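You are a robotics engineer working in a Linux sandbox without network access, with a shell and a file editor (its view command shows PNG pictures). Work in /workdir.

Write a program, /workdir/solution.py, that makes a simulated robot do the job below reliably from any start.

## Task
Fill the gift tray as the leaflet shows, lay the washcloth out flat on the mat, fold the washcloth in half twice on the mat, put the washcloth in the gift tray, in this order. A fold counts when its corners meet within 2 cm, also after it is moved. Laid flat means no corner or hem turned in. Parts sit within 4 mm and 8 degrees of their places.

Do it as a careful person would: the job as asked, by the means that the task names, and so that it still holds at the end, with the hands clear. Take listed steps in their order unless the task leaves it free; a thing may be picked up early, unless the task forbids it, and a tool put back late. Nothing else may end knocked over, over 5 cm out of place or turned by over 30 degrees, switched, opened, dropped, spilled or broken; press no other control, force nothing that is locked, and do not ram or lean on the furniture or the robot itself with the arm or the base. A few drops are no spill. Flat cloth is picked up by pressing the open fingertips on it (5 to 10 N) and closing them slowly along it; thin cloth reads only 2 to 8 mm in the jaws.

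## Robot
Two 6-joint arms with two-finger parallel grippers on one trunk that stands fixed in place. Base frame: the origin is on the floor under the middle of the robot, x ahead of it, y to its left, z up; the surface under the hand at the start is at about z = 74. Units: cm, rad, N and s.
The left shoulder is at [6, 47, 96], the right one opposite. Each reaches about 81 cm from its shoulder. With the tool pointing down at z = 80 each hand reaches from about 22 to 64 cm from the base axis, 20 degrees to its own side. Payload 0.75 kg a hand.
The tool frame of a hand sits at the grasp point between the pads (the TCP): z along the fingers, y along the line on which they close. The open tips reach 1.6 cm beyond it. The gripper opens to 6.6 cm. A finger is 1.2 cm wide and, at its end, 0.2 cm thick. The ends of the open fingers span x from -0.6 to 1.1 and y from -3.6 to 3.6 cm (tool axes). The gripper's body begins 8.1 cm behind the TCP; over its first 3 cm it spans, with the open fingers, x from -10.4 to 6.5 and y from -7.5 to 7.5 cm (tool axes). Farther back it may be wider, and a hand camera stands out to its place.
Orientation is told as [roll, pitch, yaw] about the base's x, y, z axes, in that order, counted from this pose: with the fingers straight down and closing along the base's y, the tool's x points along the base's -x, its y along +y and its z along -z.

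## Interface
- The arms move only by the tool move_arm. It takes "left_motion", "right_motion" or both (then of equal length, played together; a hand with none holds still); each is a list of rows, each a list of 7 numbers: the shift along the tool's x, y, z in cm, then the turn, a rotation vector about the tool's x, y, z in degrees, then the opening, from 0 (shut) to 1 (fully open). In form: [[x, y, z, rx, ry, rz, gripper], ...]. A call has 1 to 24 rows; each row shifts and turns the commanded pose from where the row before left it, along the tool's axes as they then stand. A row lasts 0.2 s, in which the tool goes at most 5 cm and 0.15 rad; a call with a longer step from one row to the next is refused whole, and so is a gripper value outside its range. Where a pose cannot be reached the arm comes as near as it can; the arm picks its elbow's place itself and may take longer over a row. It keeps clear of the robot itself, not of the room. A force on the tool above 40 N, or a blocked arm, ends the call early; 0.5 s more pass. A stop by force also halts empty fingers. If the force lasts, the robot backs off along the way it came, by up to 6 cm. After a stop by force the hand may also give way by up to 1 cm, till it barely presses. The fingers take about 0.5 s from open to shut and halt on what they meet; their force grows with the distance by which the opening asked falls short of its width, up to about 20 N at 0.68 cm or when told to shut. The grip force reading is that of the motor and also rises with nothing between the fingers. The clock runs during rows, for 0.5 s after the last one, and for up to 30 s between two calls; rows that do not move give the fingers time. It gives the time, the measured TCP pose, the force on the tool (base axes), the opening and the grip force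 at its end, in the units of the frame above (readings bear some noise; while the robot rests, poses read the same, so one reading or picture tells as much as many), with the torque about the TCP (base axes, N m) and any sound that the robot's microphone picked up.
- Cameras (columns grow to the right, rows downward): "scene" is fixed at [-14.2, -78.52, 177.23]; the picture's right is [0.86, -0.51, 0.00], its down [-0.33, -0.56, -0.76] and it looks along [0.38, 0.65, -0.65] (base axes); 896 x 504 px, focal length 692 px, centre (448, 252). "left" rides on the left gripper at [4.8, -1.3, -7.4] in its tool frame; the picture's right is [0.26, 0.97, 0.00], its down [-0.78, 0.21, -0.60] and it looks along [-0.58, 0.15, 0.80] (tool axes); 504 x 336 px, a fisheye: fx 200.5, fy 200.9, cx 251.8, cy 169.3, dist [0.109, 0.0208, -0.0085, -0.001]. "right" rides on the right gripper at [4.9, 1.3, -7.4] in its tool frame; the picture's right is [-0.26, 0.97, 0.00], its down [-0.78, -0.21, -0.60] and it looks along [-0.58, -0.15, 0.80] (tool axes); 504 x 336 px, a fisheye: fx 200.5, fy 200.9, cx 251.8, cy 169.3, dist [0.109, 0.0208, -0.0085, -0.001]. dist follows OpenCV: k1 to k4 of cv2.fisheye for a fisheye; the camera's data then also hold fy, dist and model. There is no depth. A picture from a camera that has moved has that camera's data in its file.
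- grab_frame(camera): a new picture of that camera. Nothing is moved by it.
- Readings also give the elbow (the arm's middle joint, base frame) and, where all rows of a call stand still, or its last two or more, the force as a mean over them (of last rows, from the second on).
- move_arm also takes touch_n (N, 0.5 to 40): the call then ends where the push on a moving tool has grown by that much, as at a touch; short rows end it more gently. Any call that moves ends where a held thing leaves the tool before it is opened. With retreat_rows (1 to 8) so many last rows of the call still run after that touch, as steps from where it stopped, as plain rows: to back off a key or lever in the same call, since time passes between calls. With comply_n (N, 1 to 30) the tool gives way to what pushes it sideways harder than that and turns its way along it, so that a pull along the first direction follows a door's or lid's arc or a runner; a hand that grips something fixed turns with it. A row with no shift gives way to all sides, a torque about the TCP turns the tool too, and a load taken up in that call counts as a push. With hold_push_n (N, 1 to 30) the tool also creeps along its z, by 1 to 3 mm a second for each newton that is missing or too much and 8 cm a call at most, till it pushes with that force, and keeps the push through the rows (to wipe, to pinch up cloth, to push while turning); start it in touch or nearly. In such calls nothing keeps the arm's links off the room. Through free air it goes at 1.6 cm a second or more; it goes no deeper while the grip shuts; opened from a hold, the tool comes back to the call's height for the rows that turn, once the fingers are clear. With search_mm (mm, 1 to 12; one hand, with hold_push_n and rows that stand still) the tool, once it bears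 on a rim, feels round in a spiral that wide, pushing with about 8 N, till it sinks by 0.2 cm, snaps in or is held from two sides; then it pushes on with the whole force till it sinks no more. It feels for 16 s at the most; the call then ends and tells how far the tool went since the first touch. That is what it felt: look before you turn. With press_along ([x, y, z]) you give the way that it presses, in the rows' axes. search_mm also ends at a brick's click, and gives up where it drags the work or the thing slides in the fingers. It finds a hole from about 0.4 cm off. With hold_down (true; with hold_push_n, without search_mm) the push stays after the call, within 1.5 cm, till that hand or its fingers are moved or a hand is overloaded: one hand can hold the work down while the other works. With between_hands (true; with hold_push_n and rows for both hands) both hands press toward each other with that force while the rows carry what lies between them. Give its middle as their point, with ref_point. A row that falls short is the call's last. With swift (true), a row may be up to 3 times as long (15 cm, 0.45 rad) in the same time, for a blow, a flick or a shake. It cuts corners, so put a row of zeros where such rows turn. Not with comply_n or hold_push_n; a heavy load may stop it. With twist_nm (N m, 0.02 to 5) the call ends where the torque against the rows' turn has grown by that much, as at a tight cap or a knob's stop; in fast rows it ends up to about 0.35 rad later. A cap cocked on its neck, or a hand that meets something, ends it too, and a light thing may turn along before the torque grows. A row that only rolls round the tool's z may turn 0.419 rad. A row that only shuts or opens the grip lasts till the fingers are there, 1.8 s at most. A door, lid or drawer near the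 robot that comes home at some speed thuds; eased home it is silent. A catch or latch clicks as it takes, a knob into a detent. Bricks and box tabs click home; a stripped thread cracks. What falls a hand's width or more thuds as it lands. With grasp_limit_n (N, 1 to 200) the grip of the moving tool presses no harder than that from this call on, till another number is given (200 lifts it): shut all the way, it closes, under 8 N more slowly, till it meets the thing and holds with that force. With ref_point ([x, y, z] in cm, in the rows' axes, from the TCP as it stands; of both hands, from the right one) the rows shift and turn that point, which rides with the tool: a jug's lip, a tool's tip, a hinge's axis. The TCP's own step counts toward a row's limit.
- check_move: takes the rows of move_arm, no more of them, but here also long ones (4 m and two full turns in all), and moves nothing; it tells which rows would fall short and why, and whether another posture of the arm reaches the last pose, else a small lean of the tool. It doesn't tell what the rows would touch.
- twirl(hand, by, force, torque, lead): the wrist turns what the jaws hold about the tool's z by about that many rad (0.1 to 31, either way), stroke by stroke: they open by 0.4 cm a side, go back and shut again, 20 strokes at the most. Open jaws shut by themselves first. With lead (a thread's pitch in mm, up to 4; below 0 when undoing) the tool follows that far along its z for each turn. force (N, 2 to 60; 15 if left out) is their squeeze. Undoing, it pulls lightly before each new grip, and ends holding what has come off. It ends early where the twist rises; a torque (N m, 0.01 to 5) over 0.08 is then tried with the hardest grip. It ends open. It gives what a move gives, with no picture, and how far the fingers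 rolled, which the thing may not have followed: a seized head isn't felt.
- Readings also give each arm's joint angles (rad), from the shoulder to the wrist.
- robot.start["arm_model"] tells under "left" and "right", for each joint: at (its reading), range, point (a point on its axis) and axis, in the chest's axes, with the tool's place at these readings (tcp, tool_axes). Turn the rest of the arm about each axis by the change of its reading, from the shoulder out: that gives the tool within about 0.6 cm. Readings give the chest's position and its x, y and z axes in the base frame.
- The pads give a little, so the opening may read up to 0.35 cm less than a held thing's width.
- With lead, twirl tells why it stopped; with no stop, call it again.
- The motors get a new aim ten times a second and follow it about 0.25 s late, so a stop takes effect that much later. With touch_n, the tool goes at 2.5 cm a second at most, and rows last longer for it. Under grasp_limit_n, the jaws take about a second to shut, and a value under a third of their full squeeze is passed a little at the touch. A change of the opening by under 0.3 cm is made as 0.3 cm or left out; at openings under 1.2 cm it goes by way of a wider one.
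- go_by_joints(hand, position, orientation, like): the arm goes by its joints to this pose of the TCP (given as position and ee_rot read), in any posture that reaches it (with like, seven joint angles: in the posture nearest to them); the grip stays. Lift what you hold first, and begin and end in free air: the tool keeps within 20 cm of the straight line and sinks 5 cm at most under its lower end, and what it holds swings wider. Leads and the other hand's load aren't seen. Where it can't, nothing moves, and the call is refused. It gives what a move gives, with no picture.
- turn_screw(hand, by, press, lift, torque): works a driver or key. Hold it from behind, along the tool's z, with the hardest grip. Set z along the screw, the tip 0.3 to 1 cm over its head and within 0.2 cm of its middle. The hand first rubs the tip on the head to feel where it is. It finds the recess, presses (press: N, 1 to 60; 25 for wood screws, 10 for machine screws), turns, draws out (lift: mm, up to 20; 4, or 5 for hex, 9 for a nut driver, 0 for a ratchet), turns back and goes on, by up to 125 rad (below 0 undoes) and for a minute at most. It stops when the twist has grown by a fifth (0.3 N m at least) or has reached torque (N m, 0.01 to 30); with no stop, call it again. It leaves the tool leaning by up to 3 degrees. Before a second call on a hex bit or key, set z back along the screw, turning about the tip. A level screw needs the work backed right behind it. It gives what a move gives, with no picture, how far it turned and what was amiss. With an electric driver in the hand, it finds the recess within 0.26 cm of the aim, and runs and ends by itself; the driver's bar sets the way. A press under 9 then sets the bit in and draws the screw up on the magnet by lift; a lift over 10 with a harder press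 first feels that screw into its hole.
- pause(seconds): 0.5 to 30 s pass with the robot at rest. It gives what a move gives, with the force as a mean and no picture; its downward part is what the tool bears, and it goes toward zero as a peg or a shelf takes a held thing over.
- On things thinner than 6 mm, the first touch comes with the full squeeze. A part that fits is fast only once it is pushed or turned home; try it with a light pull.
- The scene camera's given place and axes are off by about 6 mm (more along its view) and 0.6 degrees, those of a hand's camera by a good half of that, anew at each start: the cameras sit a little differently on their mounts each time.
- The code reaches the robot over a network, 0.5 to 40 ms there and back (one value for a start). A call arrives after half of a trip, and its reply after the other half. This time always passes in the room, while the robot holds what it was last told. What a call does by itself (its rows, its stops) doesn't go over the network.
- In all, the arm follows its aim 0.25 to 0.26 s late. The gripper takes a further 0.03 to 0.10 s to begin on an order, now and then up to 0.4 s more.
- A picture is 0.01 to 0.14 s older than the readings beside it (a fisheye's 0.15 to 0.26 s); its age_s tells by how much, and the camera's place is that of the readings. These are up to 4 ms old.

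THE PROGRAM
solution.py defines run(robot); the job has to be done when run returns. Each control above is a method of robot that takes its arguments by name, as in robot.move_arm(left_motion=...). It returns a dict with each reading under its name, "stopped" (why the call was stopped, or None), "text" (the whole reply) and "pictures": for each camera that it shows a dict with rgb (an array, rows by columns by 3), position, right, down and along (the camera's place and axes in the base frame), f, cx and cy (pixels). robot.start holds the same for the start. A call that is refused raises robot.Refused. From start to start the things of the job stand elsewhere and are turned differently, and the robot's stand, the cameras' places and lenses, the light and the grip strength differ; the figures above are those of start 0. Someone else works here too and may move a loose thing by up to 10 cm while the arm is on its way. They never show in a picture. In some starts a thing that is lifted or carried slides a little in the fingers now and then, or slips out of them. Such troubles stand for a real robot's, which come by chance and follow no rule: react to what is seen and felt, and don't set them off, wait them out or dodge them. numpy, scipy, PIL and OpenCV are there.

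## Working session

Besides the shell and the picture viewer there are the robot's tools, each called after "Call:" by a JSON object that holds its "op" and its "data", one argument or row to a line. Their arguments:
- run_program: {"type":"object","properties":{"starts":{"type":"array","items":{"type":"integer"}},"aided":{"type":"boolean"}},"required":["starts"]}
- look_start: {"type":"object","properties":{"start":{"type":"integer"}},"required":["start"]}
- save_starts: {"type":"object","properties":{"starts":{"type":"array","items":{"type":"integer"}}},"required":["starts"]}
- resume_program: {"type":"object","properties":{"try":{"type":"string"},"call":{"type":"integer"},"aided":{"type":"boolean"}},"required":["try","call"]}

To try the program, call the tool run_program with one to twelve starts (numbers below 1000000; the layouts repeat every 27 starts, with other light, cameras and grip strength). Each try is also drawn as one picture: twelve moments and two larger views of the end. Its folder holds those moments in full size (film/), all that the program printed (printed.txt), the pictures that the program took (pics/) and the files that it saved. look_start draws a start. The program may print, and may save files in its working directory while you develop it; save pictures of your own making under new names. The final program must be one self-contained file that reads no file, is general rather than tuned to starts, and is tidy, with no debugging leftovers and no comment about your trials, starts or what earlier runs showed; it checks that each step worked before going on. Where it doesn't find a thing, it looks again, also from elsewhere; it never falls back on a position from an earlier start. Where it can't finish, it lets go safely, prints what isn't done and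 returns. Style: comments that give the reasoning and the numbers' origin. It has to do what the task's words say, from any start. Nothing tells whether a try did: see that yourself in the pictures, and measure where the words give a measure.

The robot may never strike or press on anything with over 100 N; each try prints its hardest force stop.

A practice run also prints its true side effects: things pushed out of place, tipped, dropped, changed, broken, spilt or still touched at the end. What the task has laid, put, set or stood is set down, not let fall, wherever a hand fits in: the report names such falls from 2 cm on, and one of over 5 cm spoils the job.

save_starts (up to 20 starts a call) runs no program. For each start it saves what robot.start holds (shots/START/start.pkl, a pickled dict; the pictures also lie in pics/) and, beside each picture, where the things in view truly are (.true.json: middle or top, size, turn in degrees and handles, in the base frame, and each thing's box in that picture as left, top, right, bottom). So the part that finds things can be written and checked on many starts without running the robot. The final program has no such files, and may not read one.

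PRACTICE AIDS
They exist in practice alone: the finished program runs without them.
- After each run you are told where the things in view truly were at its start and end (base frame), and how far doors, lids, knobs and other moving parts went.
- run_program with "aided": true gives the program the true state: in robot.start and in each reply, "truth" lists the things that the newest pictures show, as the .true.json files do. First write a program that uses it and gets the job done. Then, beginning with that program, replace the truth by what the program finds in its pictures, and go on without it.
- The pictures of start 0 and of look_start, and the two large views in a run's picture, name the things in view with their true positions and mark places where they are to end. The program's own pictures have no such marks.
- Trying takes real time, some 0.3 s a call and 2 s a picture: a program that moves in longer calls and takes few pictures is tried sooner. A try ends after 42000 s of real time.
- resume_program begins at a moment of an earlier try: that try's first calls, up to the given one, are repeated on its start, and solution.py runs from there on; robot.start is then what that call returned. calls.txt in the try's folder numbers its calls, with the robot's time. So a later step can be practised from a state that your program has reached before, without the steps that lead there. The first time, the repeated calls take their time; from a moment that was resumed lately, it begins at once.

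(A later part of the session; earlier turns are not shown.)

```bash
cd /workdir; cat src/f_tray.py
```

```text
# ---------------------------------------------------------------------------
# Filling the tray
# ---------------------------------------------------------------------------

GIFTS = (SOAP, CANDLE, BOTTLE, BALM)
CLOTH_PLACE = np.array([0.0, -3.3, TRAY_FLOOR])   # the middle of the tray's free part


class Packer(Bench):
    """Steps 1 to 5 of the leaflet."""

    def take_stock(self, views):
        """Finds all the rigid things, and the room that the cloth takes."""
        views = self.survey() + views
        low, high = self.area()
        tray, rest, card = (self.things[shape] for shape in (TRAY, REST, CARD))
        for shape in (TRAY, INSERT) + GIFTS:
            if not self.spot(self.things[shape], views, (low, high)):
                # From afar a bright picture may wash a gift out against the tray's floor.
                self.find(self.things[shape], apply(tray.pose, [(0, -5, 0), (0, 5, 0)]) if shape in GIFTS else ())
        # The tray looks the same from both ends, but the gifts leave the insert's bay free.
        if np.mean([apply(inv(tray.pose), self.things[shape].middle)[1] for shape in GIFTS]) > 0:
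            places = {shape: self.things[shape].pose for shape in GIFTS}
            tray.settle(tray.pose @ upright(0, 0, 0, 180), None)
            for shape, place in places.items():
                self.things[shape].settle(place, self.things[shape].carrier)
        for shape in GIFTS:
            self.face(self.things[shape], yaw_of(tray.pose))
        # The rest is of the tray's wood, so it is sought beside the tray.
        if not self.spot(rest, views, ((low[0], tray.points[:, 1].max() + 2), high)):
            self.find(rest)
        # The card stands 0.8 cm above the rest's foot, with its print (its -y) to the front.
        self.face(rest, -90)
        card.settle(rest.pose @ pose((0, 0, 0.8)), rest)
        self.cloth_points = cloth_hull(views, (low, high))

    @staticmethod
    def face(thing, yaw):
        """Of the turns of a standing thing that look alike, takes the nearest to a yaw."""
        if thing.pose[2, 2] > 0.9:
            change = yaw - yaw_of(thing.pose)
            turn = change - (wrap(change, thing.shape.period) if thing.shape.period else 0)
            thing.settle(thing.pose @ upright(0, 0, 0, turn), thing.carrier)

    def tray_shift(self):
        """The least shift that takes the tray off the mat, leaves a hand room between the mat
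        and the gifts, and brings all that is to be done in the tray within easy reach, but
        takes it no nearer to the leaflet behind the mat."""
        tray, arm = self.things[TRAY].pose, self.right
        outline = apply(tray, TRAY.edges(None)[::3, :3])
        work = apply(tray, [(-8.3, 10.2, 0), (8.3, 10.2, 0), (-5, -8, 0), (5, -8, 0)])

        def depth_behind_mat(points):
            return points[np.abs(points[:, 1] - self.mat[1, 3]) < 36, 0].max(initial=0)

        def off_mat(points):
            return np.abs(apply(inv(self.mat), points)[:, :2]).max(1).min() - MAT_HALF

        def cost(shift):
            reach = norm((work + shift - arm.shoulder)[:, :2])
            faults = [2.5 - off_mat(outline + shift), 9 - off_mat(work[:2] + shift),
                      28 - reach.min(), reach.max() - 55, 27 - (work + shift)[:, 0].min(),
                      depth_behind_mat(outline + shift) - max(56, depth_behind_mat(outline)),
                      *np.minimum(self.area()[0], outline.min(0)[:2]) - (outline + shift).min(0)[:2]]
            return norm(shift) + 10 * np.maximum(faults, 0).sum()

        return min(level_grid((-14, -28), (12, 8), 1.0, 0.0).reshape(-1, 3), key=cost)

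    def clear_mat(self):
        """Draws the tray aside by its wall, if it is in the way or out of reach."""
        tray, arm = self.things[TRAY], self.right
        shift = self.tray_shift()
        say("tray shift", shift)
        if norm(shift) < 1.5:
            return
        shift = shift + unit(shift)   # the arm trails, and the tray may turn a little
        points, way = self.obstacles(tray), tray.pose[:3, :3].T @ unit(shift)
        choices = []
        for *point, dx, dy, _ in polyline(rectangle(0, 0, 20.6, 27.0, TRAY_RIM - 1.2), 0.5):
            beside_stop = abs(point[1] - 6.9) < 2
            if beside_stop or min(10.3 - abs(point[0]), 13.5 - abs(point[1]), key=lambda gap: gap < 0.1) < 2:
                continue
            for flip in (90, 270):
                grip = Grip(np.array(point), bearing((dx, dy)) + flip, 0.6, 2.6)
                M = tray.pose @ grip.tool
                # Drawn along a line through its middle, the tray does not turn.
                cost = abs(np.cross(point, way)[2]) + 3 * (point @ way < 0) + abs(wrap(yaw_of(M) - 180)) / 200
                choices.append((cost, len(choices), grip, M))
        for _, _, grip, M in sorted(choices):
            if arm.can(M, backed(M, 4), shifted(M, shift)) and not self.clashes(M, hand_solids(grip.opening, 0.3), points):
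                break
        else:
            raise Trouble("the tray cannot be drawn off the mat")
        self.drag(arm, tray, grip, shift)
        if norm(self.tray_shift()) > 2.5:
            raise Lost("the tray is not yet clear of the mat")

    def drag(self, arm, thing, grip, shift, limit=200):
        """Draws a thing, with what it stands in, over the table."""
        target = self.close_on(arm, thing, grip, limit)
        self.move(arm, shifted(target, shift), speed=6, free=False)
        base = thing.carrier or thing
        base.settle(shifted(base.pose, (arm.tool - target)[:3, 3] * (1, 1, 0)), None)
        self.let_go(arm, thing, thing.carrier)
        self.find(base)

    def shoving(self, thing, place, way, gap):
        """The pose in which both fingertips are about to push a block across its length:
        in the insert's widest pocket, or else behind it. They lean so that the hand stays on
        the side away from the robot's plate."""
        wall = (*POCKETS[SOAP], 0) if thing.shape is INSERT else (0, 0, 0)
        wall = apply(place, wall) + way * (1.15 if thing.shape is INSERT else -thing.shape.size[1] / 2)
        outward = way * np.sign(way[0])
        point = wall - way * (0.65 + gap) + UP * (thing.shape.size[2] - 0.9)
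        return self.left.hand(point, bearing(outward), 20, bearing(-outward), TIPS)

    def shove(self, thing, goal):
        arm = self.left
        way = thing.pose[:3, 1] * np.sign(thing.pose[:3, 1] @ (goal - thing.pose)[:3, 3])
        self.travel(arm, raised(self.shoving(thing, thing.pose, way, 0.5), 4), 3.6)
        if not self.refit(thing, self.look(arm)):
            raise Lost(f"the {thing.name} is no longer where it was")
        way = thing.pose[:3, 1] * np.sign(thing.pose[:3, 1] @ way)
        start, end = self.shoving(thing, thing.pose, way, 0.5), shifted(thing.pose, (goal - thing.pose)[:3, 3] @ way * way)
        self.move(arm, raised(start, 1.6), speed=8)
        self.creep(arm, raised(start, 1.4), TIPS, 0.15, 2)
        # Fingers that land on the block's top draw it along by friction.
        self.move(arm, start, speed=2, free=False, touch_n=9)
        self.move(arm, raised(self.shoving(thing, end, way, -0.4), min(0.5, arm.tool[2, 3] - start[2, 3])), speed=5, free=False)
        self.move(arm, shifted(arm.tool, -0.4 * way), shifted(arm.tool, 5 * UP - 0.4 * way), speed=10)
        thing.settle(end, None)
        self.find(thing)

    def free_at(self, thing, place, margin):
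        """Whether a thing would stand there wholly on the table, with so much room round it."""
        points = np.vstack([self.obstacles(thing, *self.riders(thing)), self.cloth_points])
        own = apply(place, thing.shape.points[::7])
        return own[:, 0].min() > self.area()[0][0] and cdist(own[:, :2], points[:, :2]).min() > margin

    def meeting_place(self, arm, thing, stance, next_grip):
        """A free place between the arms where one of them can set a thing down in a
        stance, so that both this grip and the next are easy; None if there is none."""
        def stretch(spot):
            return max(norm(spot - side.shoulder[:2]) for side in self.arms) + 8 / (spot[0] - 26)

        found = []
        for x, y in sorted(itertools.product(range(30, 47, 4), range(-16, 9, 4)), key=stretch):
            for turn in (0, 30, -30, 60, -60, 90, -90, 120, -120, 150, -150, 180):
                place = upright(x, y, self.floor((x, y, 0)), yaw_of(thing.pose) + turn) @ stance
                first = self.free_at(thing, place, 3.5) and self.best_grip(arm, thing, thing.pose, place)
                second = first and next_grip(place)
                if second:
                    found.append((first.cost + second.cost + abs(turn) / 300, len(found), place))
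                    if found[-1][0] < 0.8:
                        return place
            if len(found) > 5:
                break
        return min(found)[2] if found else None

    def carry(self, arm, thing, goal):
        if thing.carrier is not arm:
            self.take(arm, thing, goal)
        self.set_down(arm, thing, goal)

    def within_reach(self, thing, place, outward):
        """Moves a place away from the robot till the left hand could grip a thing
        there from above, and a little more, since a pushed thing falls short."""
        grip = Grip(UP * GRIPS[thing.shape][0][0], 90, 0, 0).tool
        for step in np.arange(0, 12, 0.5):
            M = shifted(place, outward * (step - 0.8))
            if any(self.left.can(M @ upright(0, 0, 0, turn) @ grip) for turn in (0, 180)):
                break
        return shifted(place, outward * step)

    def off_plate(self, thing):
        """Gets the insert or the rest out from beside the plate, where no hand can close on it."""
        arm, outward = self.left, thing.pose[:3, 1] * np.sign(thing.pose[0, 1])
        place = self.within_reach(thing, shifted(thing.pose, outward * 1.5), outward)
        if thing.shape is REST:
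            # There is no room for the fingers behind it, but its card can be held. The grip is
            # gentle and low, or the rest would tip, and by the faces as soon as they are in reach.
            card, shift = self.things[CARD], (place - thing.pose)[:3, 3]
            options = [Grip(UP * 2.7, closing + flip, width, opening, tilt) for _, closing, width, opening in GRIPS[CARD]
                       for tilt in (0, 15, -15, 25, -25) for flip in (0, 180)]
            for grip in options:
                M = card.pose @ grip.tool
                if arm.can(shifted(M, -0.7 * outward), backed(M, 7), shifted(M, shift)):
                    return self.drag(arm, card, grip, shift, 8)
            raise Trouble("the card rest cannot be reached")
        grip = self.best_grip(arm, thing, place)
        in_the_way = self.clashes(self.shoving(thing, place, outward, 0), hand_solids(3.6, 1.5), self.obstacles(thing))
        if in_the_way or not (self.free_at(thing, place, 1.5) and grip and grip.cost < 2.5):
            self.persist(self.things[REST], lambda: self.bring(CARD))
        if not self.best_grip(arm, thing, thing.pose):
            self.shove(thing, place)

    def stand_up(self, thing):
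        """Stands a fallen gift up. The hand has to lean by 45 degrees before and after,
        so a gift that lies among other things is first laid down in the open."""
        def erect(place):
            middle = apply(place, thing.shape.middle)
            turn = rot(unit(np.cross(place[:3, 2], UP)) * np.arccos(place[2, 2]))
            return pose((*middle[:2], self.floor(middle)), turn @ place[:3, :3])

        def next_grip(place):
            return self.best_grip(self.right, thing, place, erect(place))

        if thing.carrier is not None or not next_grip(thing.pose):
            stance = max(thing.shape.stances, key=lambda M: abs(M[2, :3] @ thing.pose[2, :3]))
            if stance[2, :3] @ thing.pose[2, :3] < 0:   # it lies on the opposite side
                stance = stance @ upright(0, 0, 0, 180)
            arms = [arm for arm in (self.right, self.left) if self.best_grip(arm, thing, thing.pose)]
            place = self.meeting_place(arms[0], thing, stance, next_grip) if arms else None
            if place is None:
                raise Lost(f"the fallen {thing.name} cannot be gripped")
            self.carry(arms[0], thing, place)
            self.find(thing)
        self.carry(self.right, thing, erect(thing.pose))
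        self.find(thing)

    def bring(self, shape):
        """Passes a part on till the right hand can take it straight to its seat.
        The card cannot stand alone, so it comes in its rest."""
        thing, goal = self.things[shape], self.things[TRAY].pose @ BAY
        goal = goal if shape is INSERT else goal @ SEATS[shape]
        load = thing.carrier if thing.carrier is self.things[REST] else thing
        if shape in GIFTS and lean_of(thing.pose) > 60 and thing.carrier not in self.arms:
            self.stand_up(thing)

        def last_grip(place):
            return self.best_grip(self.right, thing, place @ inv(load.pose) @ thing.pose, goal)

        grip = thing.carrier is self.right or last_grip(load.pose)
        if grip is True or grip and grip.cost < 3.5:
            return
        if load.shape is REST and self.rest_home is None:
            self.rest_home = load.pose
        for _ in range(3 if load.shape in (INSERT, REST) and load.carrier is None else 0):
            if load.pose[0, 3] < 33 and not any(self.best_grip(arm, load, load.pose) for arm in self.arms):
                self.off_plate(load)
        for arm in [load.carrier] if load.carrier in self.arms else self.arms:
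            place = self.best_grip(arm, load, load.pose) and self.meeting_place(arm, load, np.eye(4), last_grip)
            if place is not None:
                return self.carry(arm, load, place)
        raise Lost(f"the {thing.name} cannot be brought within reach")

    def seated(self, shape, views):
        """Whether pictures show a part level, down in its seat and within 3 mm of its middle.
        The insert may have drawn the tray along; there is no other place within 1.2 cm
        where it could lie on the tray's floor."""
        thing, host = self.things[shape], self.things[TRAY if shape is INSERT else INSERT]
        seat = host.pose @ SEATS[shape]
        M, share, _ = max((fit_shape(shape, seat, views, self.known(thing), reach, (0.5, 0.5, 0.3, 0.03, 0.03, 0.1))
                           for reach in (5.0, 12.0)), key=lambda fit: fit[1])
        miss = to_six(inv(seat) @ M)
        say("seated", shape.name, miss * [1, 1, 1, 57, 57, 57], round(share, 2))
        return (share > LEAST_SHARE.get(shape, 0.4) and norm(miss[:2]) < (1.2 if shape is INSERT else 0.3)
                and abs(miss[2]) < 0.45 and norm(miss[3:]) < np.radians(6))

    def pack(self, shape):
        """Takes a part with the right hand and puts it into its seat."""
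        arm, thing, tray = self.right, self.things[shape], self.things[TRAY]
        host = tray if shape is INSERT else self.things[INSERT]
        for gift in (self.things[gift] for gift in GIFTS if shape is INSERT):
            # A gift that was knocked over may lie in the insert's bay.
            if lean_of(gift.pose) > 60 and gift.carrier is tray and apply(inv(tray.pose), gift.points)[:, 1].max() > 6.5:
                self.persist(gift, lambda: self.stand_up(gift))
        self.bring(shape)
        if thing.carrier is not arm:
            if shape is INSERT:
                self.find(tray)   # once it is held, the insert hides most of the tray
            self.take(arm, thing, host.pose @ SEATS[shape])
        depth, tries = (TRAY_RIM - TRAY_FLOOR, 1) if shape is INSERT else (POCKET_DEPTH, 8 if shape is CARD else 4)
        if not self.fit_in(arm, thing, host, SEATS[shape], depth, tries):
            if shape is not CARD:   # the card cannot stand by itself
                self.set_down(arm, thing, thing.origin)
            raise Lost(f"the {thing.name} would not go into the {host.name}")
        # From above, a leaning part looks much like an upright one, so it is seen from the side too.
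        views = [self.look(arm)]
        for side in (-8, 8):
            aside = arm.leaning(shifted(arm.tool, side * host.pose[:3, 1] + 2 * UP))
            if len(views) < 2 and arm.can(aside):
                self.travel(arm, aside)
                views.append(self.look(arm))
        for again in (False, True):
            if again:
                views = self.views_of(arm, thing.middle, 22)
            if host is not tray and views:
                self.refit(host, views[0])
            thing.seated = bool(views) and self.seated(shape, views)
            if thing.seated:
                self.refit(self.things[INSERT], views[0])
                return
        raise Lost(f"the {thing.name} is not in its seat")

    def return_rest(self):
        """Puts the rest back where it stood; the last bit toward the plate it is pushed."""
        rest, home = self.things[REST], self.rest_home
        if home is not None and norm((rest.pose - home)[:2, 3]) > 6.5:
            outward = home[:3, 1] * np.sign(home[0, 1])
            self.carry(self.left, rest, self.within_reach(rest, home, outward))
        if home is not None and norm((rest.pose - home)[:2, 3]) > 2.5:
            self.shove(rest, home)

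    def fill_tray(self):
        things = self.things
        self.rest_home = None
        self.persist(things[TRAY], self.clear_mat)
        for shape in (INSERT, CARD) + GIFTS:
            self.persist(things[shape], lambda: self.pack(shape))
        self.persist(things[REST], self.return_rest)
```

```bash
cd /workdir; cat src/i_fold.py src/h_layers.py
```

```text
# ---------------------------------------------------------------------------
# Folding the cloth
# ---------------------------------------------------------------------------

# A scoop has one fingertip on the mat, so far outside a hem, and the other one on the cloth.
SCOOP_GAP = 1.17
# For the near hem and for the strip's end: the opening before the scoop, its distance from
# the corner, and how far beyond the fingertips the edge comes to lie when it is let go.
HEM_OPENING, HEM_INSET, HEM_UNROLL = 3.4, 2.5, 1.8
END_OPENING, END_INSET, END_UNROLL = 4.6, 7.2, 3.1
# How far outside the packet's open corners the camera goes. After the carry the top layer
# arches where it was gripped, and hides them from inside.
PACKET_VIEWS = {ON_MAT: (-11, -20, 8, 17), IN_TRAY: (8, 17)}
# How sure it has to be that the corners meet, by the robot's clock (s): no surer than the tries
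# that there is still time for are likely to make it. A try takes 300 s; none begins after the last time.
PATIENCE = (900, 1400, 1750, 2100), (0.75, 0.6, 0.0, 0.0)


class Folder(Spreader):
    """Both hands make the first fold, which leaves a strip across the mat, open toward
    the robot. One hand makes the second: it lays the strip's near end on its far one."""

    def __init__(self, robot):
        super().__init__(robot)
        self.cloth_at, self.held, self.misses = None, [], 0
        self.chance = np.random.default_rng(0)
        self.layers, self.open_corners = None, []

    def spread(self):
        """Returns the corners of the cloth, once it lies flat on the mat."""
        best, stalled = 0.0, 0
        for lays in range(30):
            outline = self.find_cloth()
            corners = outline.box()[0]
            # A tucked hem takes 1.1 cm or more off a side. If sides stay a little short, the cloth is so.
            if self.lies_flat(outline, min(0.9 + 0.05 * lays, 1.3)) and self.on_mat(corners) and self.ready_to_fold(corners):
                return corners
            best, stalled = (outline.area, 0) if outline.area > best + 30 else (best, stalled + 1)
            try:
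                # A fold that four lays have not opened runs through the pinched tips.
                self.lay_again(outline, outline.tips(), stalled > 3 and best < 0.88 * CLOTH_SIDE ** 2)
                self.misses = 0
                if stalled > 3:
                    best, stalled = 0.0, 0
            except MISHAPS as reason:
                say("LOST", reason)
                self.put_down()
        raise Trouble("the washcloth could not be laid out flat")

    def folding_arm(self):
        """The hand that makes the second fold, from its own side."""
        return self.nearest(self.mat[:3, 3])

    # ---- scooping up a hem

    @staticmethod
    def scooping(arm, point, inward, tilt, yaw=None):
        """A pose whose jaws close along a direction, with the fingers tilted that way."""
        if yaw is None:
            yaw = arm.azimuth(point) + wrap(bearing(inward) + 90 - arm.azimuth(point), 180)
        return arm.leaning(arm.hand(point, yaw, tilt, bearing(inward), TIPS), TIPS)

    @staticmethod
    def lowered(M, opening, height):
        """A pose moved up or down till the lower fingertip is at a height."""
        return raised(M, height - apply(M, [[x, side * opening / 2, TIP] for x in (-0.1, 0.9) for side in (1, -1)])[:, 2].min())

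    def bearing_down(self, arm, M, opening):
        """A pose lowered till the lower fingertip presses on the mat with about 10 N. Against
        a table the arm gives 1 cm to 22 N at 45 cm from its shoulder, and to 10 N at 58 cm."""
        depth = np.clip(0.45 * (norm((M[:3, 3] - arm.shoulder)[:2]) / 45) ** 3, 0.35, 0.9)
        return self.lowered(M, opening, MAT_TOP - depth)

    def scoop(self, targets, inward, opening, layers):
        """Presses one fingertip on the cloth and the other on the mat outside its hem, and
        shuts them. Returns where the hands came down."""
        for height, speed in ((3.0, 15), (2.0, 5)):
            self.go({arm: [raised(M, height)] for arm, M in targets.items()}, speed)
        self.go({arm: [self.bearing_down(arm, M, opening)] for arm, M in targets.items()}, 4, free=False)
        places = {arm: tips_of(arm.tool) for arm in targets}
        self.stage("pressed")
        self.grip(list(targets), 0)
        self.go({arm: [arm.leaning(shifted(M, inward + 4.5 * UP), TIPS)] for arm, M in targets.items()}, 8)
        self.stage("lifted")
        if min(arm.width for arm in targets) < (layers - 0.5) * CLOTH_LAYER:
            raise Lost("a hand missed the washcloth's hem")
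        return places

    # ---- the first fold

    def hem_corners(self, points):
        """Corners at the ends of a hem that faces the robot, for the left and the right hand."""
        aside = unit(level(points[0] - points[1]))
        return {arm: Corner(None, self.ground(point), np.cross(UP, aside), arm.side * aside) for arm, point in zip(self.arms, points)}

    def near_corners(self, corners):
        return self.hem_corners([corners[np.argmax(corners @ (-1, arm.side, 0))] for arm in self.arms])

    def hem_scoops(self, corners):
        return {arm: self.scooping(arm, corner.at(SCOOP_GAP - HEM_OPENING / 2, -HEM_INSET, 0), -corner.first, 5)
                for arm, corner in corners.items()}

    def ready_to_fold(self, corners):
        scoops = self.hem_scoops(self.near_corners(corners))
        return not self.hands_meet(scoops) and all(arm.can(shifted(M, -0.4 * AHEAD - UP)) for arm, M in scoops.items())

    def over_hem(self, corners, span, back, height):
        """Poses for bringing the held hem down on the one that lies, counted from where the hands
        let go. The cloth gives back a fifth of the skew, and a skewed fold also slides sideways."""
        arm = self.folding_arm()
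        tops = self.hem_corners([corner.at(1.25 * SKEW[int(side is not arm)], 0, 0) - 0.7 * corners[arm].second
                                 for side, corner in corners.items()])
        middle = sum(corner.at(-HEM_UNROLL, 0, 0) for corner in tops.values()) / 2
        return {side: [self.scooping(side, middle + corner.axes @ (-back, span / 2, height), -corner.first, 0)]
                for side, corner in tops.items()}

    def fold_once(self, corners):
        """Takes the near hem, lets the cloth hang, lays half of it down again away from the robot,
        and brings the held hem back onto the other one, which now lies nearest."""
        corners = self.near_corners(corners)
        self.go({arm: [self.scooping(arm, corner.at(-1, -HEM_INSET, 12), -corner.first, 0)] for arm, corner in corners.items()},
                openings={arm: HEM_OPENING for arm in self.arms})
        for arm, corner in corners.items():
            corner.follow(self.look(arm))
        self.hem_stage("hem", corners)
        span = norm(corners[self.left].point - corners[self.right].point) - 2 * HEM_INSET - 0.2
        self.scoop(self.hem_scoops(corners), AHEAD, HEM_OPENING, 1)
        # The strip is to lie near the folding hand, but clear of the plate, and so far
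        # inside the mat that the hanging hem does not catch on the mat's edge.
        x, y = self.mat[:2, 3]
        hem = np.array([max(28.4, x - 16.2), np.clip(6.5 * self.folding_arm().side, y - 2, y + 2), MAT_TOP])
        # The lower hem lands 3.7 cm nearer than it would if it were drawn taut.
        length = CLOTH_SIDE + SCOOP_GAP - HEM_OPENING
        holds = {arm: (arm.side * span / 2 * heading(90), -90 * arm.side) for arm in self.arms}
        paths = self.lay_paths(holds, hem + (length + 3.7) * AHEAD, AHEAD, length, 7)
        self.cloth_at, self.held = hem + CLOTH_SIDE / 4 * AHEAD, []
        self.go({arm: path[:1] for arm, path in paths.items()}, 14)
        self.pause(2)   # the cloth is slow to come to hang straight
        self.go({arm: [path[1], self.carrying(arm, hem + holds[arm][0] + (length - 7.8, 0, 11), holds[arm][1])]
                 for arm, path in paths.items()}, 14)
        corners = self.hem_corners([hem + side * CLOTH_SIDE / 2 * heading(90) for side in (1, -1)])
        # A first look from far back tells how near the hands may come without dragging the lower hem.
        for back, height, needed in ((11, 11, False), (6.2, 9, True)):
            self.go(self.over_hem(corners, span, back, height), 9)
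            for arm, corner in corners.items():
                view = self.look(arm)
                if needed or corner.edge(view) is not None:
                    corner.follow(view)
                    # The hem's upper edge lies 0.3 cm above the mat, and is seen at a slant.
                    corner.point = corner.point + 0.3 * level(view.eye - corner.point) / (view.eye - corner.point)[2]
            self.hem_stage("hlook", corners)
            corners = self.hem_corners([corner.point for corner in corners.values()])
        self.go(self.over_hem(corners, span, 1.4, 5.4), 9)
        self.go(self.over_hem(corners, span, 0, 1.6), 5)
        self.release(self.arms, corners[self.left].first, 3.5)
        self.hem_stage("hreleased")

    def hem_stage(self, *a, **k):
        pass

    # ---- seeing how the corners lie

    def eyeing(self, arm, eye, corner):
        """A pose with the camera at a place and a corner in free view, or None. Corners
        float by up to 3.5 cm, and the hand stays above that."""
        around = np.array([corner.at(*offset) for offset in itertools.product((-3.5, 1), (-3.5, 1), (0, 3))])
        lens, found = arm.mount()[:3, 3], []
        leans = itertools.product((15, 30, 45), (bearing(corner.point - eye), arm.azimuth(eye)))
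        for (tilt, lean), yaw in itertools.product([(0, 0), *leans], range(0, 360, 20)):
            M = arm.hand(eye, yaw, tilt, lean, lens)
            if apply(M, HAND_CORNERS)[:, 2].min() > corner.point[2] + 4.5:
                view = arm.view.moved_to(M)
                if view.at(view.clear, around).min() > 0.99:
                    # The lens is sharpest in the middle, and turning the wrist takes time.
                    turn = norm(rotvec(M[:3, :3].T @ arm.tool[:3, :3]))
                    found.append((norm(view.project(corner.point) - view.centre) / 100 + tilt / 60 + turn / 2, len(found), M))
        return next((M for _, _, M in sorted(found) if arm.can(M) and self.clear_of_things(raised(M, -1), FULL_OPEN)), None)

    def glance(self, arms, corner, offset):
        """A picture of a corner from an offset, by the first hand that can take it, or None.
        The eye comes nearer, and then looks more steeply, where the reach or the tray is in its way."""
        edges = [corner.at(*point, 0.3) for point in ((0, 0), (-2.5, 0), (0, -2.5))]
        for slant, arm, scale in itertools.product(((1, 1), (1, 0.5), (0.5, 1), (0.5, 0.5)), arms, (1, 0.7)):
            eye = corner.at(*scale * np.r_[slant, 1] * offset)
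            M = self.eyeing(arm, eye, corner) if not any(offset[:2]) or self.in_sight(eye, edges).all() else None
            if M is not None:
                self.travel(arm, M, FULL_OPEN)
                return self.look(arm)
        return None

    def inspect(self, corner, offsets):
        """Looks at a corner from above and then from low down, for the guesses to be fitted to."""
        arms = sorted(self.arms, key=lambda arm: -arm.side * corner.point[1])
        view = self.glance(arms, corner, (0, 0, 18))
        if view is None:
            raise Lost("the washcloth's corners are out of sight")
        sights = [corner.follow(view)]
        views = [self.glance(arms, corner, (*offset, 14)) for offset in offsets]
        self.layers.sights[corner.stage] = sights + list(filter(None, map(corner.sight, filter(None, views))))

    def measure(self, stages, way, out, length):
        """Finds the folded cloth, checks its size and notes its open corners, which are
        to face `out`, and along `way` or, at the strip's near end, against it."""
        outline = self.find_cloth()
        corners = outline.box()[0]
        sides = corners - np.roll(corners, 1, axis=0)
        R = spin(np.average([wrap(bearing(side) - bearing(way), 90) for side in sides], weights=norm(sides)))
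        way, out = R @ way, R @ out
        self.open_corners = []
        for stage in stages:
            first = -way if stage == NEAR_END else way
            self.open_corners.append(Corner(stage, self.ground(corners[np.argmax(corners @ (first + out))]), first, out))
        size = np.ptp(outline.points @ np.c_[way, out], axis=0)
        say("size", size, round(outline.area), bearing(way).round())
        # The corners' spread of up to 2 cm adds to a side, and the bulge of a fold takes 1 cm off.
        if np.abs(size - (length + 0.7, CLOTH_SIDE / 2 + 0.7)).max() > 2.3 or outline.area < 0.88 * length * CLOTH_SIDE / 2:
            raise Lost("the washcloth is not folded in half")
        return outline

    def judge(self, strictness):
        self.layers.sift()
        say("odds", self.layers.odds())
        if self.layers.odds() < strictness * np.interp(self.time, *PATIENCE):
            raise Lost("the washcloth's corners do not meet")

    def check_strip(self, strictness):
        self.layers = Layers(self.chance)
        self.measure((FAR_END, NEAR_END), -self.folding_arm().side * heading(90), -AHEAD, CLOTH_SIDE)
        for corner in self.open_corners:
            self.inspect(corner, ((0, -16), (0, 14)))
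        self.judge(strictness)

    def check_packet(self, strictness, stage, way, out, base=None):
        """Seen from inside, the top corner stands out most; from outside, the bottom one.
        `base` is the place of the lower pair of corners, if that is known."""
        outline = self.measure((stage,), way, out, CLOTH_SIDE / 2)
        if not (self.in_tray(outline.points) if stage == IN_TRAY else self.on_mat(outline.points)):
            raise Lost("the washcloth does not lie in its place")
        corner, = self.open_corners
        self.inspect(corner, [(offset, offset) for offset in PACKET_VIEWS[stage]])
        if base is not None:
            self.layers.base = ((base - corner.point) @ corner.axes)[:2]
        self.judge(strictness)

    # ---- the second fold

    def fold_again(self):
        """Scoops up both layers at the strip's near end, with the outer finger on the mat, and
        lays them on the far end. All is measured from the middle between a corner's layers."""
        arm, (far, near) = self.folding_arm(), self.open_corners
        other, way, out = self.other(arm), far.first, far.second
        self.rise(arm)
        self.go({arm: [self.scooping(arm, near.at(-2, -2, 12), way, 0)], other: [other.viewing(far.point, 30, -other.side * 60, 12, 5)]},
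                openings={arm: END_OPENING, other: FULL_OPEN})
        start = self.layers.middle(near, self.look(arm))
        self.stage("before", start=start, d=way, h=-out)
        # At a tilt of 11 degrees the inner fingertip stands 0.9 cm high, as the two layers do.
        grip = start + (END_OPENING / 2 - SCOOP_GAP) * way - END_INSET * out
        grip = self.scoop({arm: self.scooping(arm, grip, way, 11)}, way, END_OPENING, 2)[arm]
        # The pinch has drawn the strip along by about 2 cm.
        far.point = far.at(-2, 0, 0)
        goal = self.layers.middle(far, self.look(other))
        self.stage("goal", goal=goal)
        self.make_way(other, pose(goal))
        # The corners keep their distance from the grip, less 0.35 cm that the pinch gathers.
        end = goal - END_UNROLL * way + ((grip - start) @ out + 0.35) * out
        # The arc stays inside the circle that the taut half would sweep, so nothing is dragged.
        arc = [self.scooping(arm, end - back * way + height * UP, -way, 0)
               for back, height in ((16.8, 7.5), (11.3, 10), (4.8, 9), (1.4, 5.7), (0, 2.6))]
        self.go({arm: arc[:-1]}, 9)
        self.go({arm: arc[-1:]}, 5)
        self.stage("down")
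        self.cloth_at, self.open_corners = far.at(-7.5, -7.5, 0), [far]
        self.release([arm], way, 3.5)
        self.stage("released")
        return way, out, goal + 0.1 * (way + out)   # the fold pushes the lower half on by 1 mm

    def unfold(self):
        """Lays the folded cloth out anew, by its top layer at the open corners."""
        corners, self.open_corners, self.held = self.open_corners, [], []
        outline = self.find_cloth()
        tips = [tip for tip in outline.tips() if any(norm(tip.point - corner.point) < 5 for corner in corners)]
        if tips and outline.area < 0.65 * CLOTH_SIDE ** 2:
            self.lay_again(outline, tips, layers=4 // len(corners))

    def stage(self, *a, **k):
        pass


# ---------------------------------------------------------------------------
# How the corners of the folded cloth lie on one another
# ---------------------------------------------------------------------------

NEAR_END, FAR_END, ON_MAT, IN_TRAY = range(4)   # both ends of the strip, then the packet in two places
# The layers of a fold lie 0.55 cm apart, so the second fold leaves the inner one pi * 0.55 =
# 1.75 cm too long. A slant of the first fold moves a part of that to the strip's other end.
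# For that the upper layer stands out by this much at the near end, and short at the far one.
SURPLUS, SKEW = 1.75, np.array([0.7, -0.65])
FACING = np.array([heading(angle)[:2] for angle in (12, 34, 56, 78)])


class Corner:
    """An open corner of the folded cloth: the point of the floor where its outermost
    edges cross, and the two directions that they face."""

    def __init__(self, stage, point, first, second):
        self.stage, self.point, self.first, self.second = stage, point, first, second
        self.axes = np.c_[first, second, UP]

    def at(self, *offset):
        return self.point + self.axes @ offset

    def edge(self, view):
        """The points of a picture's outline round the corner, in its axes; None if they are hidden."""
        outline = Outline([view], (self.point[:2] - 11, self.point[:2] + 11), self.point[2], 0.08)
        spots = ((outline.points - self.point) @ self.axes)[:, :2]
        own = norm(spots - spots[spots.sum(1).argmax()]) < 3
        return spots[own] if outline.area > 20 and outline.real[own].all() else None

    def follow(self, view):
        """Moves the point to where a picture from above shows it; returns that sight."""
        spots = self.edge(view)
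        if spots is None or norm(spots.max(0)) > 5:
            raise Lost("the washcloth is no longer where it was")
        self.point = self.at(*spots.max(0), 0)
        return (view.eye - self.point) @ self.axes, ((spots - spots.max(0)) @ FACING.T).max(0)

    def sight(self, view):
        """The camera's place, and how far out it sees the cloth reach in some directions."""
        spots = self.edge(view)
        return None if spots is None else ((view.eye - self.point) @ self.axes, (spots @ FACING.T).max(0))


class Layers:
    """The layers of plain cloth cannot be told apart in a picture, but its outline is seen to
    1 mm, and a slanted view shifts high corners against low ones. So many guesses are drawn from
    the way that folds scatter, and each wanders till it fits the outlines that have been seen."""

    def __init__(self, chance):
        self.chance, self.sights, self.base = chance, {}, None
        self.luck = chance.normal(size=(200, 32))

    @staticmethod
    def corners(luck):
        """For each stage the corners of all guesses, from the lowest layer up, in a Corner's axes."""
        wild = np.sinh(0.5 * luck) / 0.5   # big slips are less rare than a bell curve has them
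        # The means and spreads are measured ones, in cm. The first fold is off at each end
        # across the strip (skew) and along it (slide), partly at both ends alike.
        skew = SKEW + 0.3 * (wild[:, :1] + wild[:, 1:3])
        slide = 0.3 * (skew[:, :1] - skew[:, 1:]) + (0.35, 0.05) + 0.18 * (wild[:, 3:4] + wild[:, 4:6])
        near, far = np.c_[-slide[:, 0], skew[:, 0]], np.c_[slide[:, 1], skew[:, 1]]
        # The second fold lays the near pair of corners on the far pair.
        upper = near + (SURPLUS, -0.25) + (0.27, 0.22) * wild[:, 6:8]
        lower = far + (0.0, 0.12) + (0.08, 0.18) * wild[:, 8:10]
        packet = np.stack([-lower, lower, upper, -upper], 1) / 2
        packet[:, 2:] += (0.45, 0.3) * wild[:, None, 10:12]
        # Carrying shears the layers a little, and the lowest ones are held least well.
        carried = packet + np.outer((-0.5, -0.15, 0.1, 0.5), (0, 1))
        carried += ((0.3, 0.5), (0.3, 0.4), (0.2, 0.2), (0.2, 0.2)) * wild[:, 12:20].reshape(-1, 4, 2)
        places = np.hstack([np.stack([0 * near, near, 0 * far, far], 1), packet, carried])
        # Corners float above the floor: by so much, give or take so much.
        usual, spread = np.array([(0.35, 0.2), (1.05, 0.5)] * 2 + [(0.3, 0.12), (0.8, 0.25), (1.7, 0.4), (2.55, 0.4)] * 2).T
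        stages = np.split(np.dstack([places, np.maximum(0.2, usual + spread * wild[:, 20:])]), (2, 4, 8), axis=1)
        return [stage - stage.max(1, keepdims=True) * (1, 1, 0) for stage in stages]

    @staticmethod
    def misses(corners, sight):
        """How much farther than the guesses a picture shows the cloth to reach."""
        eye, reach = sight
        shadows = eye[:2] + (corners - eye)[..., :2] * eye[2] / (eye[2] - corners[..., 2:])
        return reach - (shadows @ FACING.T).max(1)

    def misfit(self, luck):
        """Minus the log of each guess's likelihood. A shift of all corners together is free."""
        total, stages = 0.0, self.corners(luck)
        for stage, sights in self.sights.items():
            misses = np.stack([self.misses(stages[stage], sight) for sight in sights], 1)
            shifts = misses @ np.linalg.pinv(FACING).T
            misses -= shifts.mean(1, keepdims=True) @ FACING.T
            total = total + 4 * np.log1p((misses ** 2).mean(2) / 0.16 ** 2).sum(1)
            if stage == ON_MAT:   # the lower pair is still where it was seen before the fold, to 0.25 cm
                drift = stages[stage][:, :2, :2].mean(1) + shifts[:, 0] - self.base
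                total = total + 3 * np.log1p((drift ** 2).sum(1) / 0.5 ** 2)
        return total

    def sift(self):
        """Metropolis steps that keep the bell curve of the luck, at first with a lenient misfit."""
        misfit, shape = self.misfit(self.luck), self.luck.shape
        for leniency in np.maximum(np.geomspace(8, 0.125, 900), 1):
            share = self.chance.uniform(size=shape) ** 2 * (self.chance.uniform(size=shape) < 0.12)
            luck = np.sqrt(1 - share ** 2) * self.luck + share * self.chance.normal(size=shape)
            new = self.misfit(luck)
            better = new - misfit < leniency * self.chance.exponential(size=len(luck))
            self.luck[better], misfit[better] = luck[better], new[better]

    def middle(self, corner, view):
        """The point of the floor under the mean of a corner's layers, by a new picture from above."""
        corners = self.corners(self.luck)[corner.stage]
        shift = np.linalg.pinv(FACING) @ self.misses(corners, corner.follow(view)).mean(0)
        return corner.at(*corners.mean((0, 1))[:2] + shift, 0)

    def odds(self):
        """The share of the guesses in which all corners meet within 2 cm, at every stage."""
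        places = [corners[..., :2] for corners in self.corners(self.luck)]
        return np.all([norm(stage[:, None] - stage[:, :, None]).max((1, 2)) < 2 for stage in places], axis=0).mean()
```

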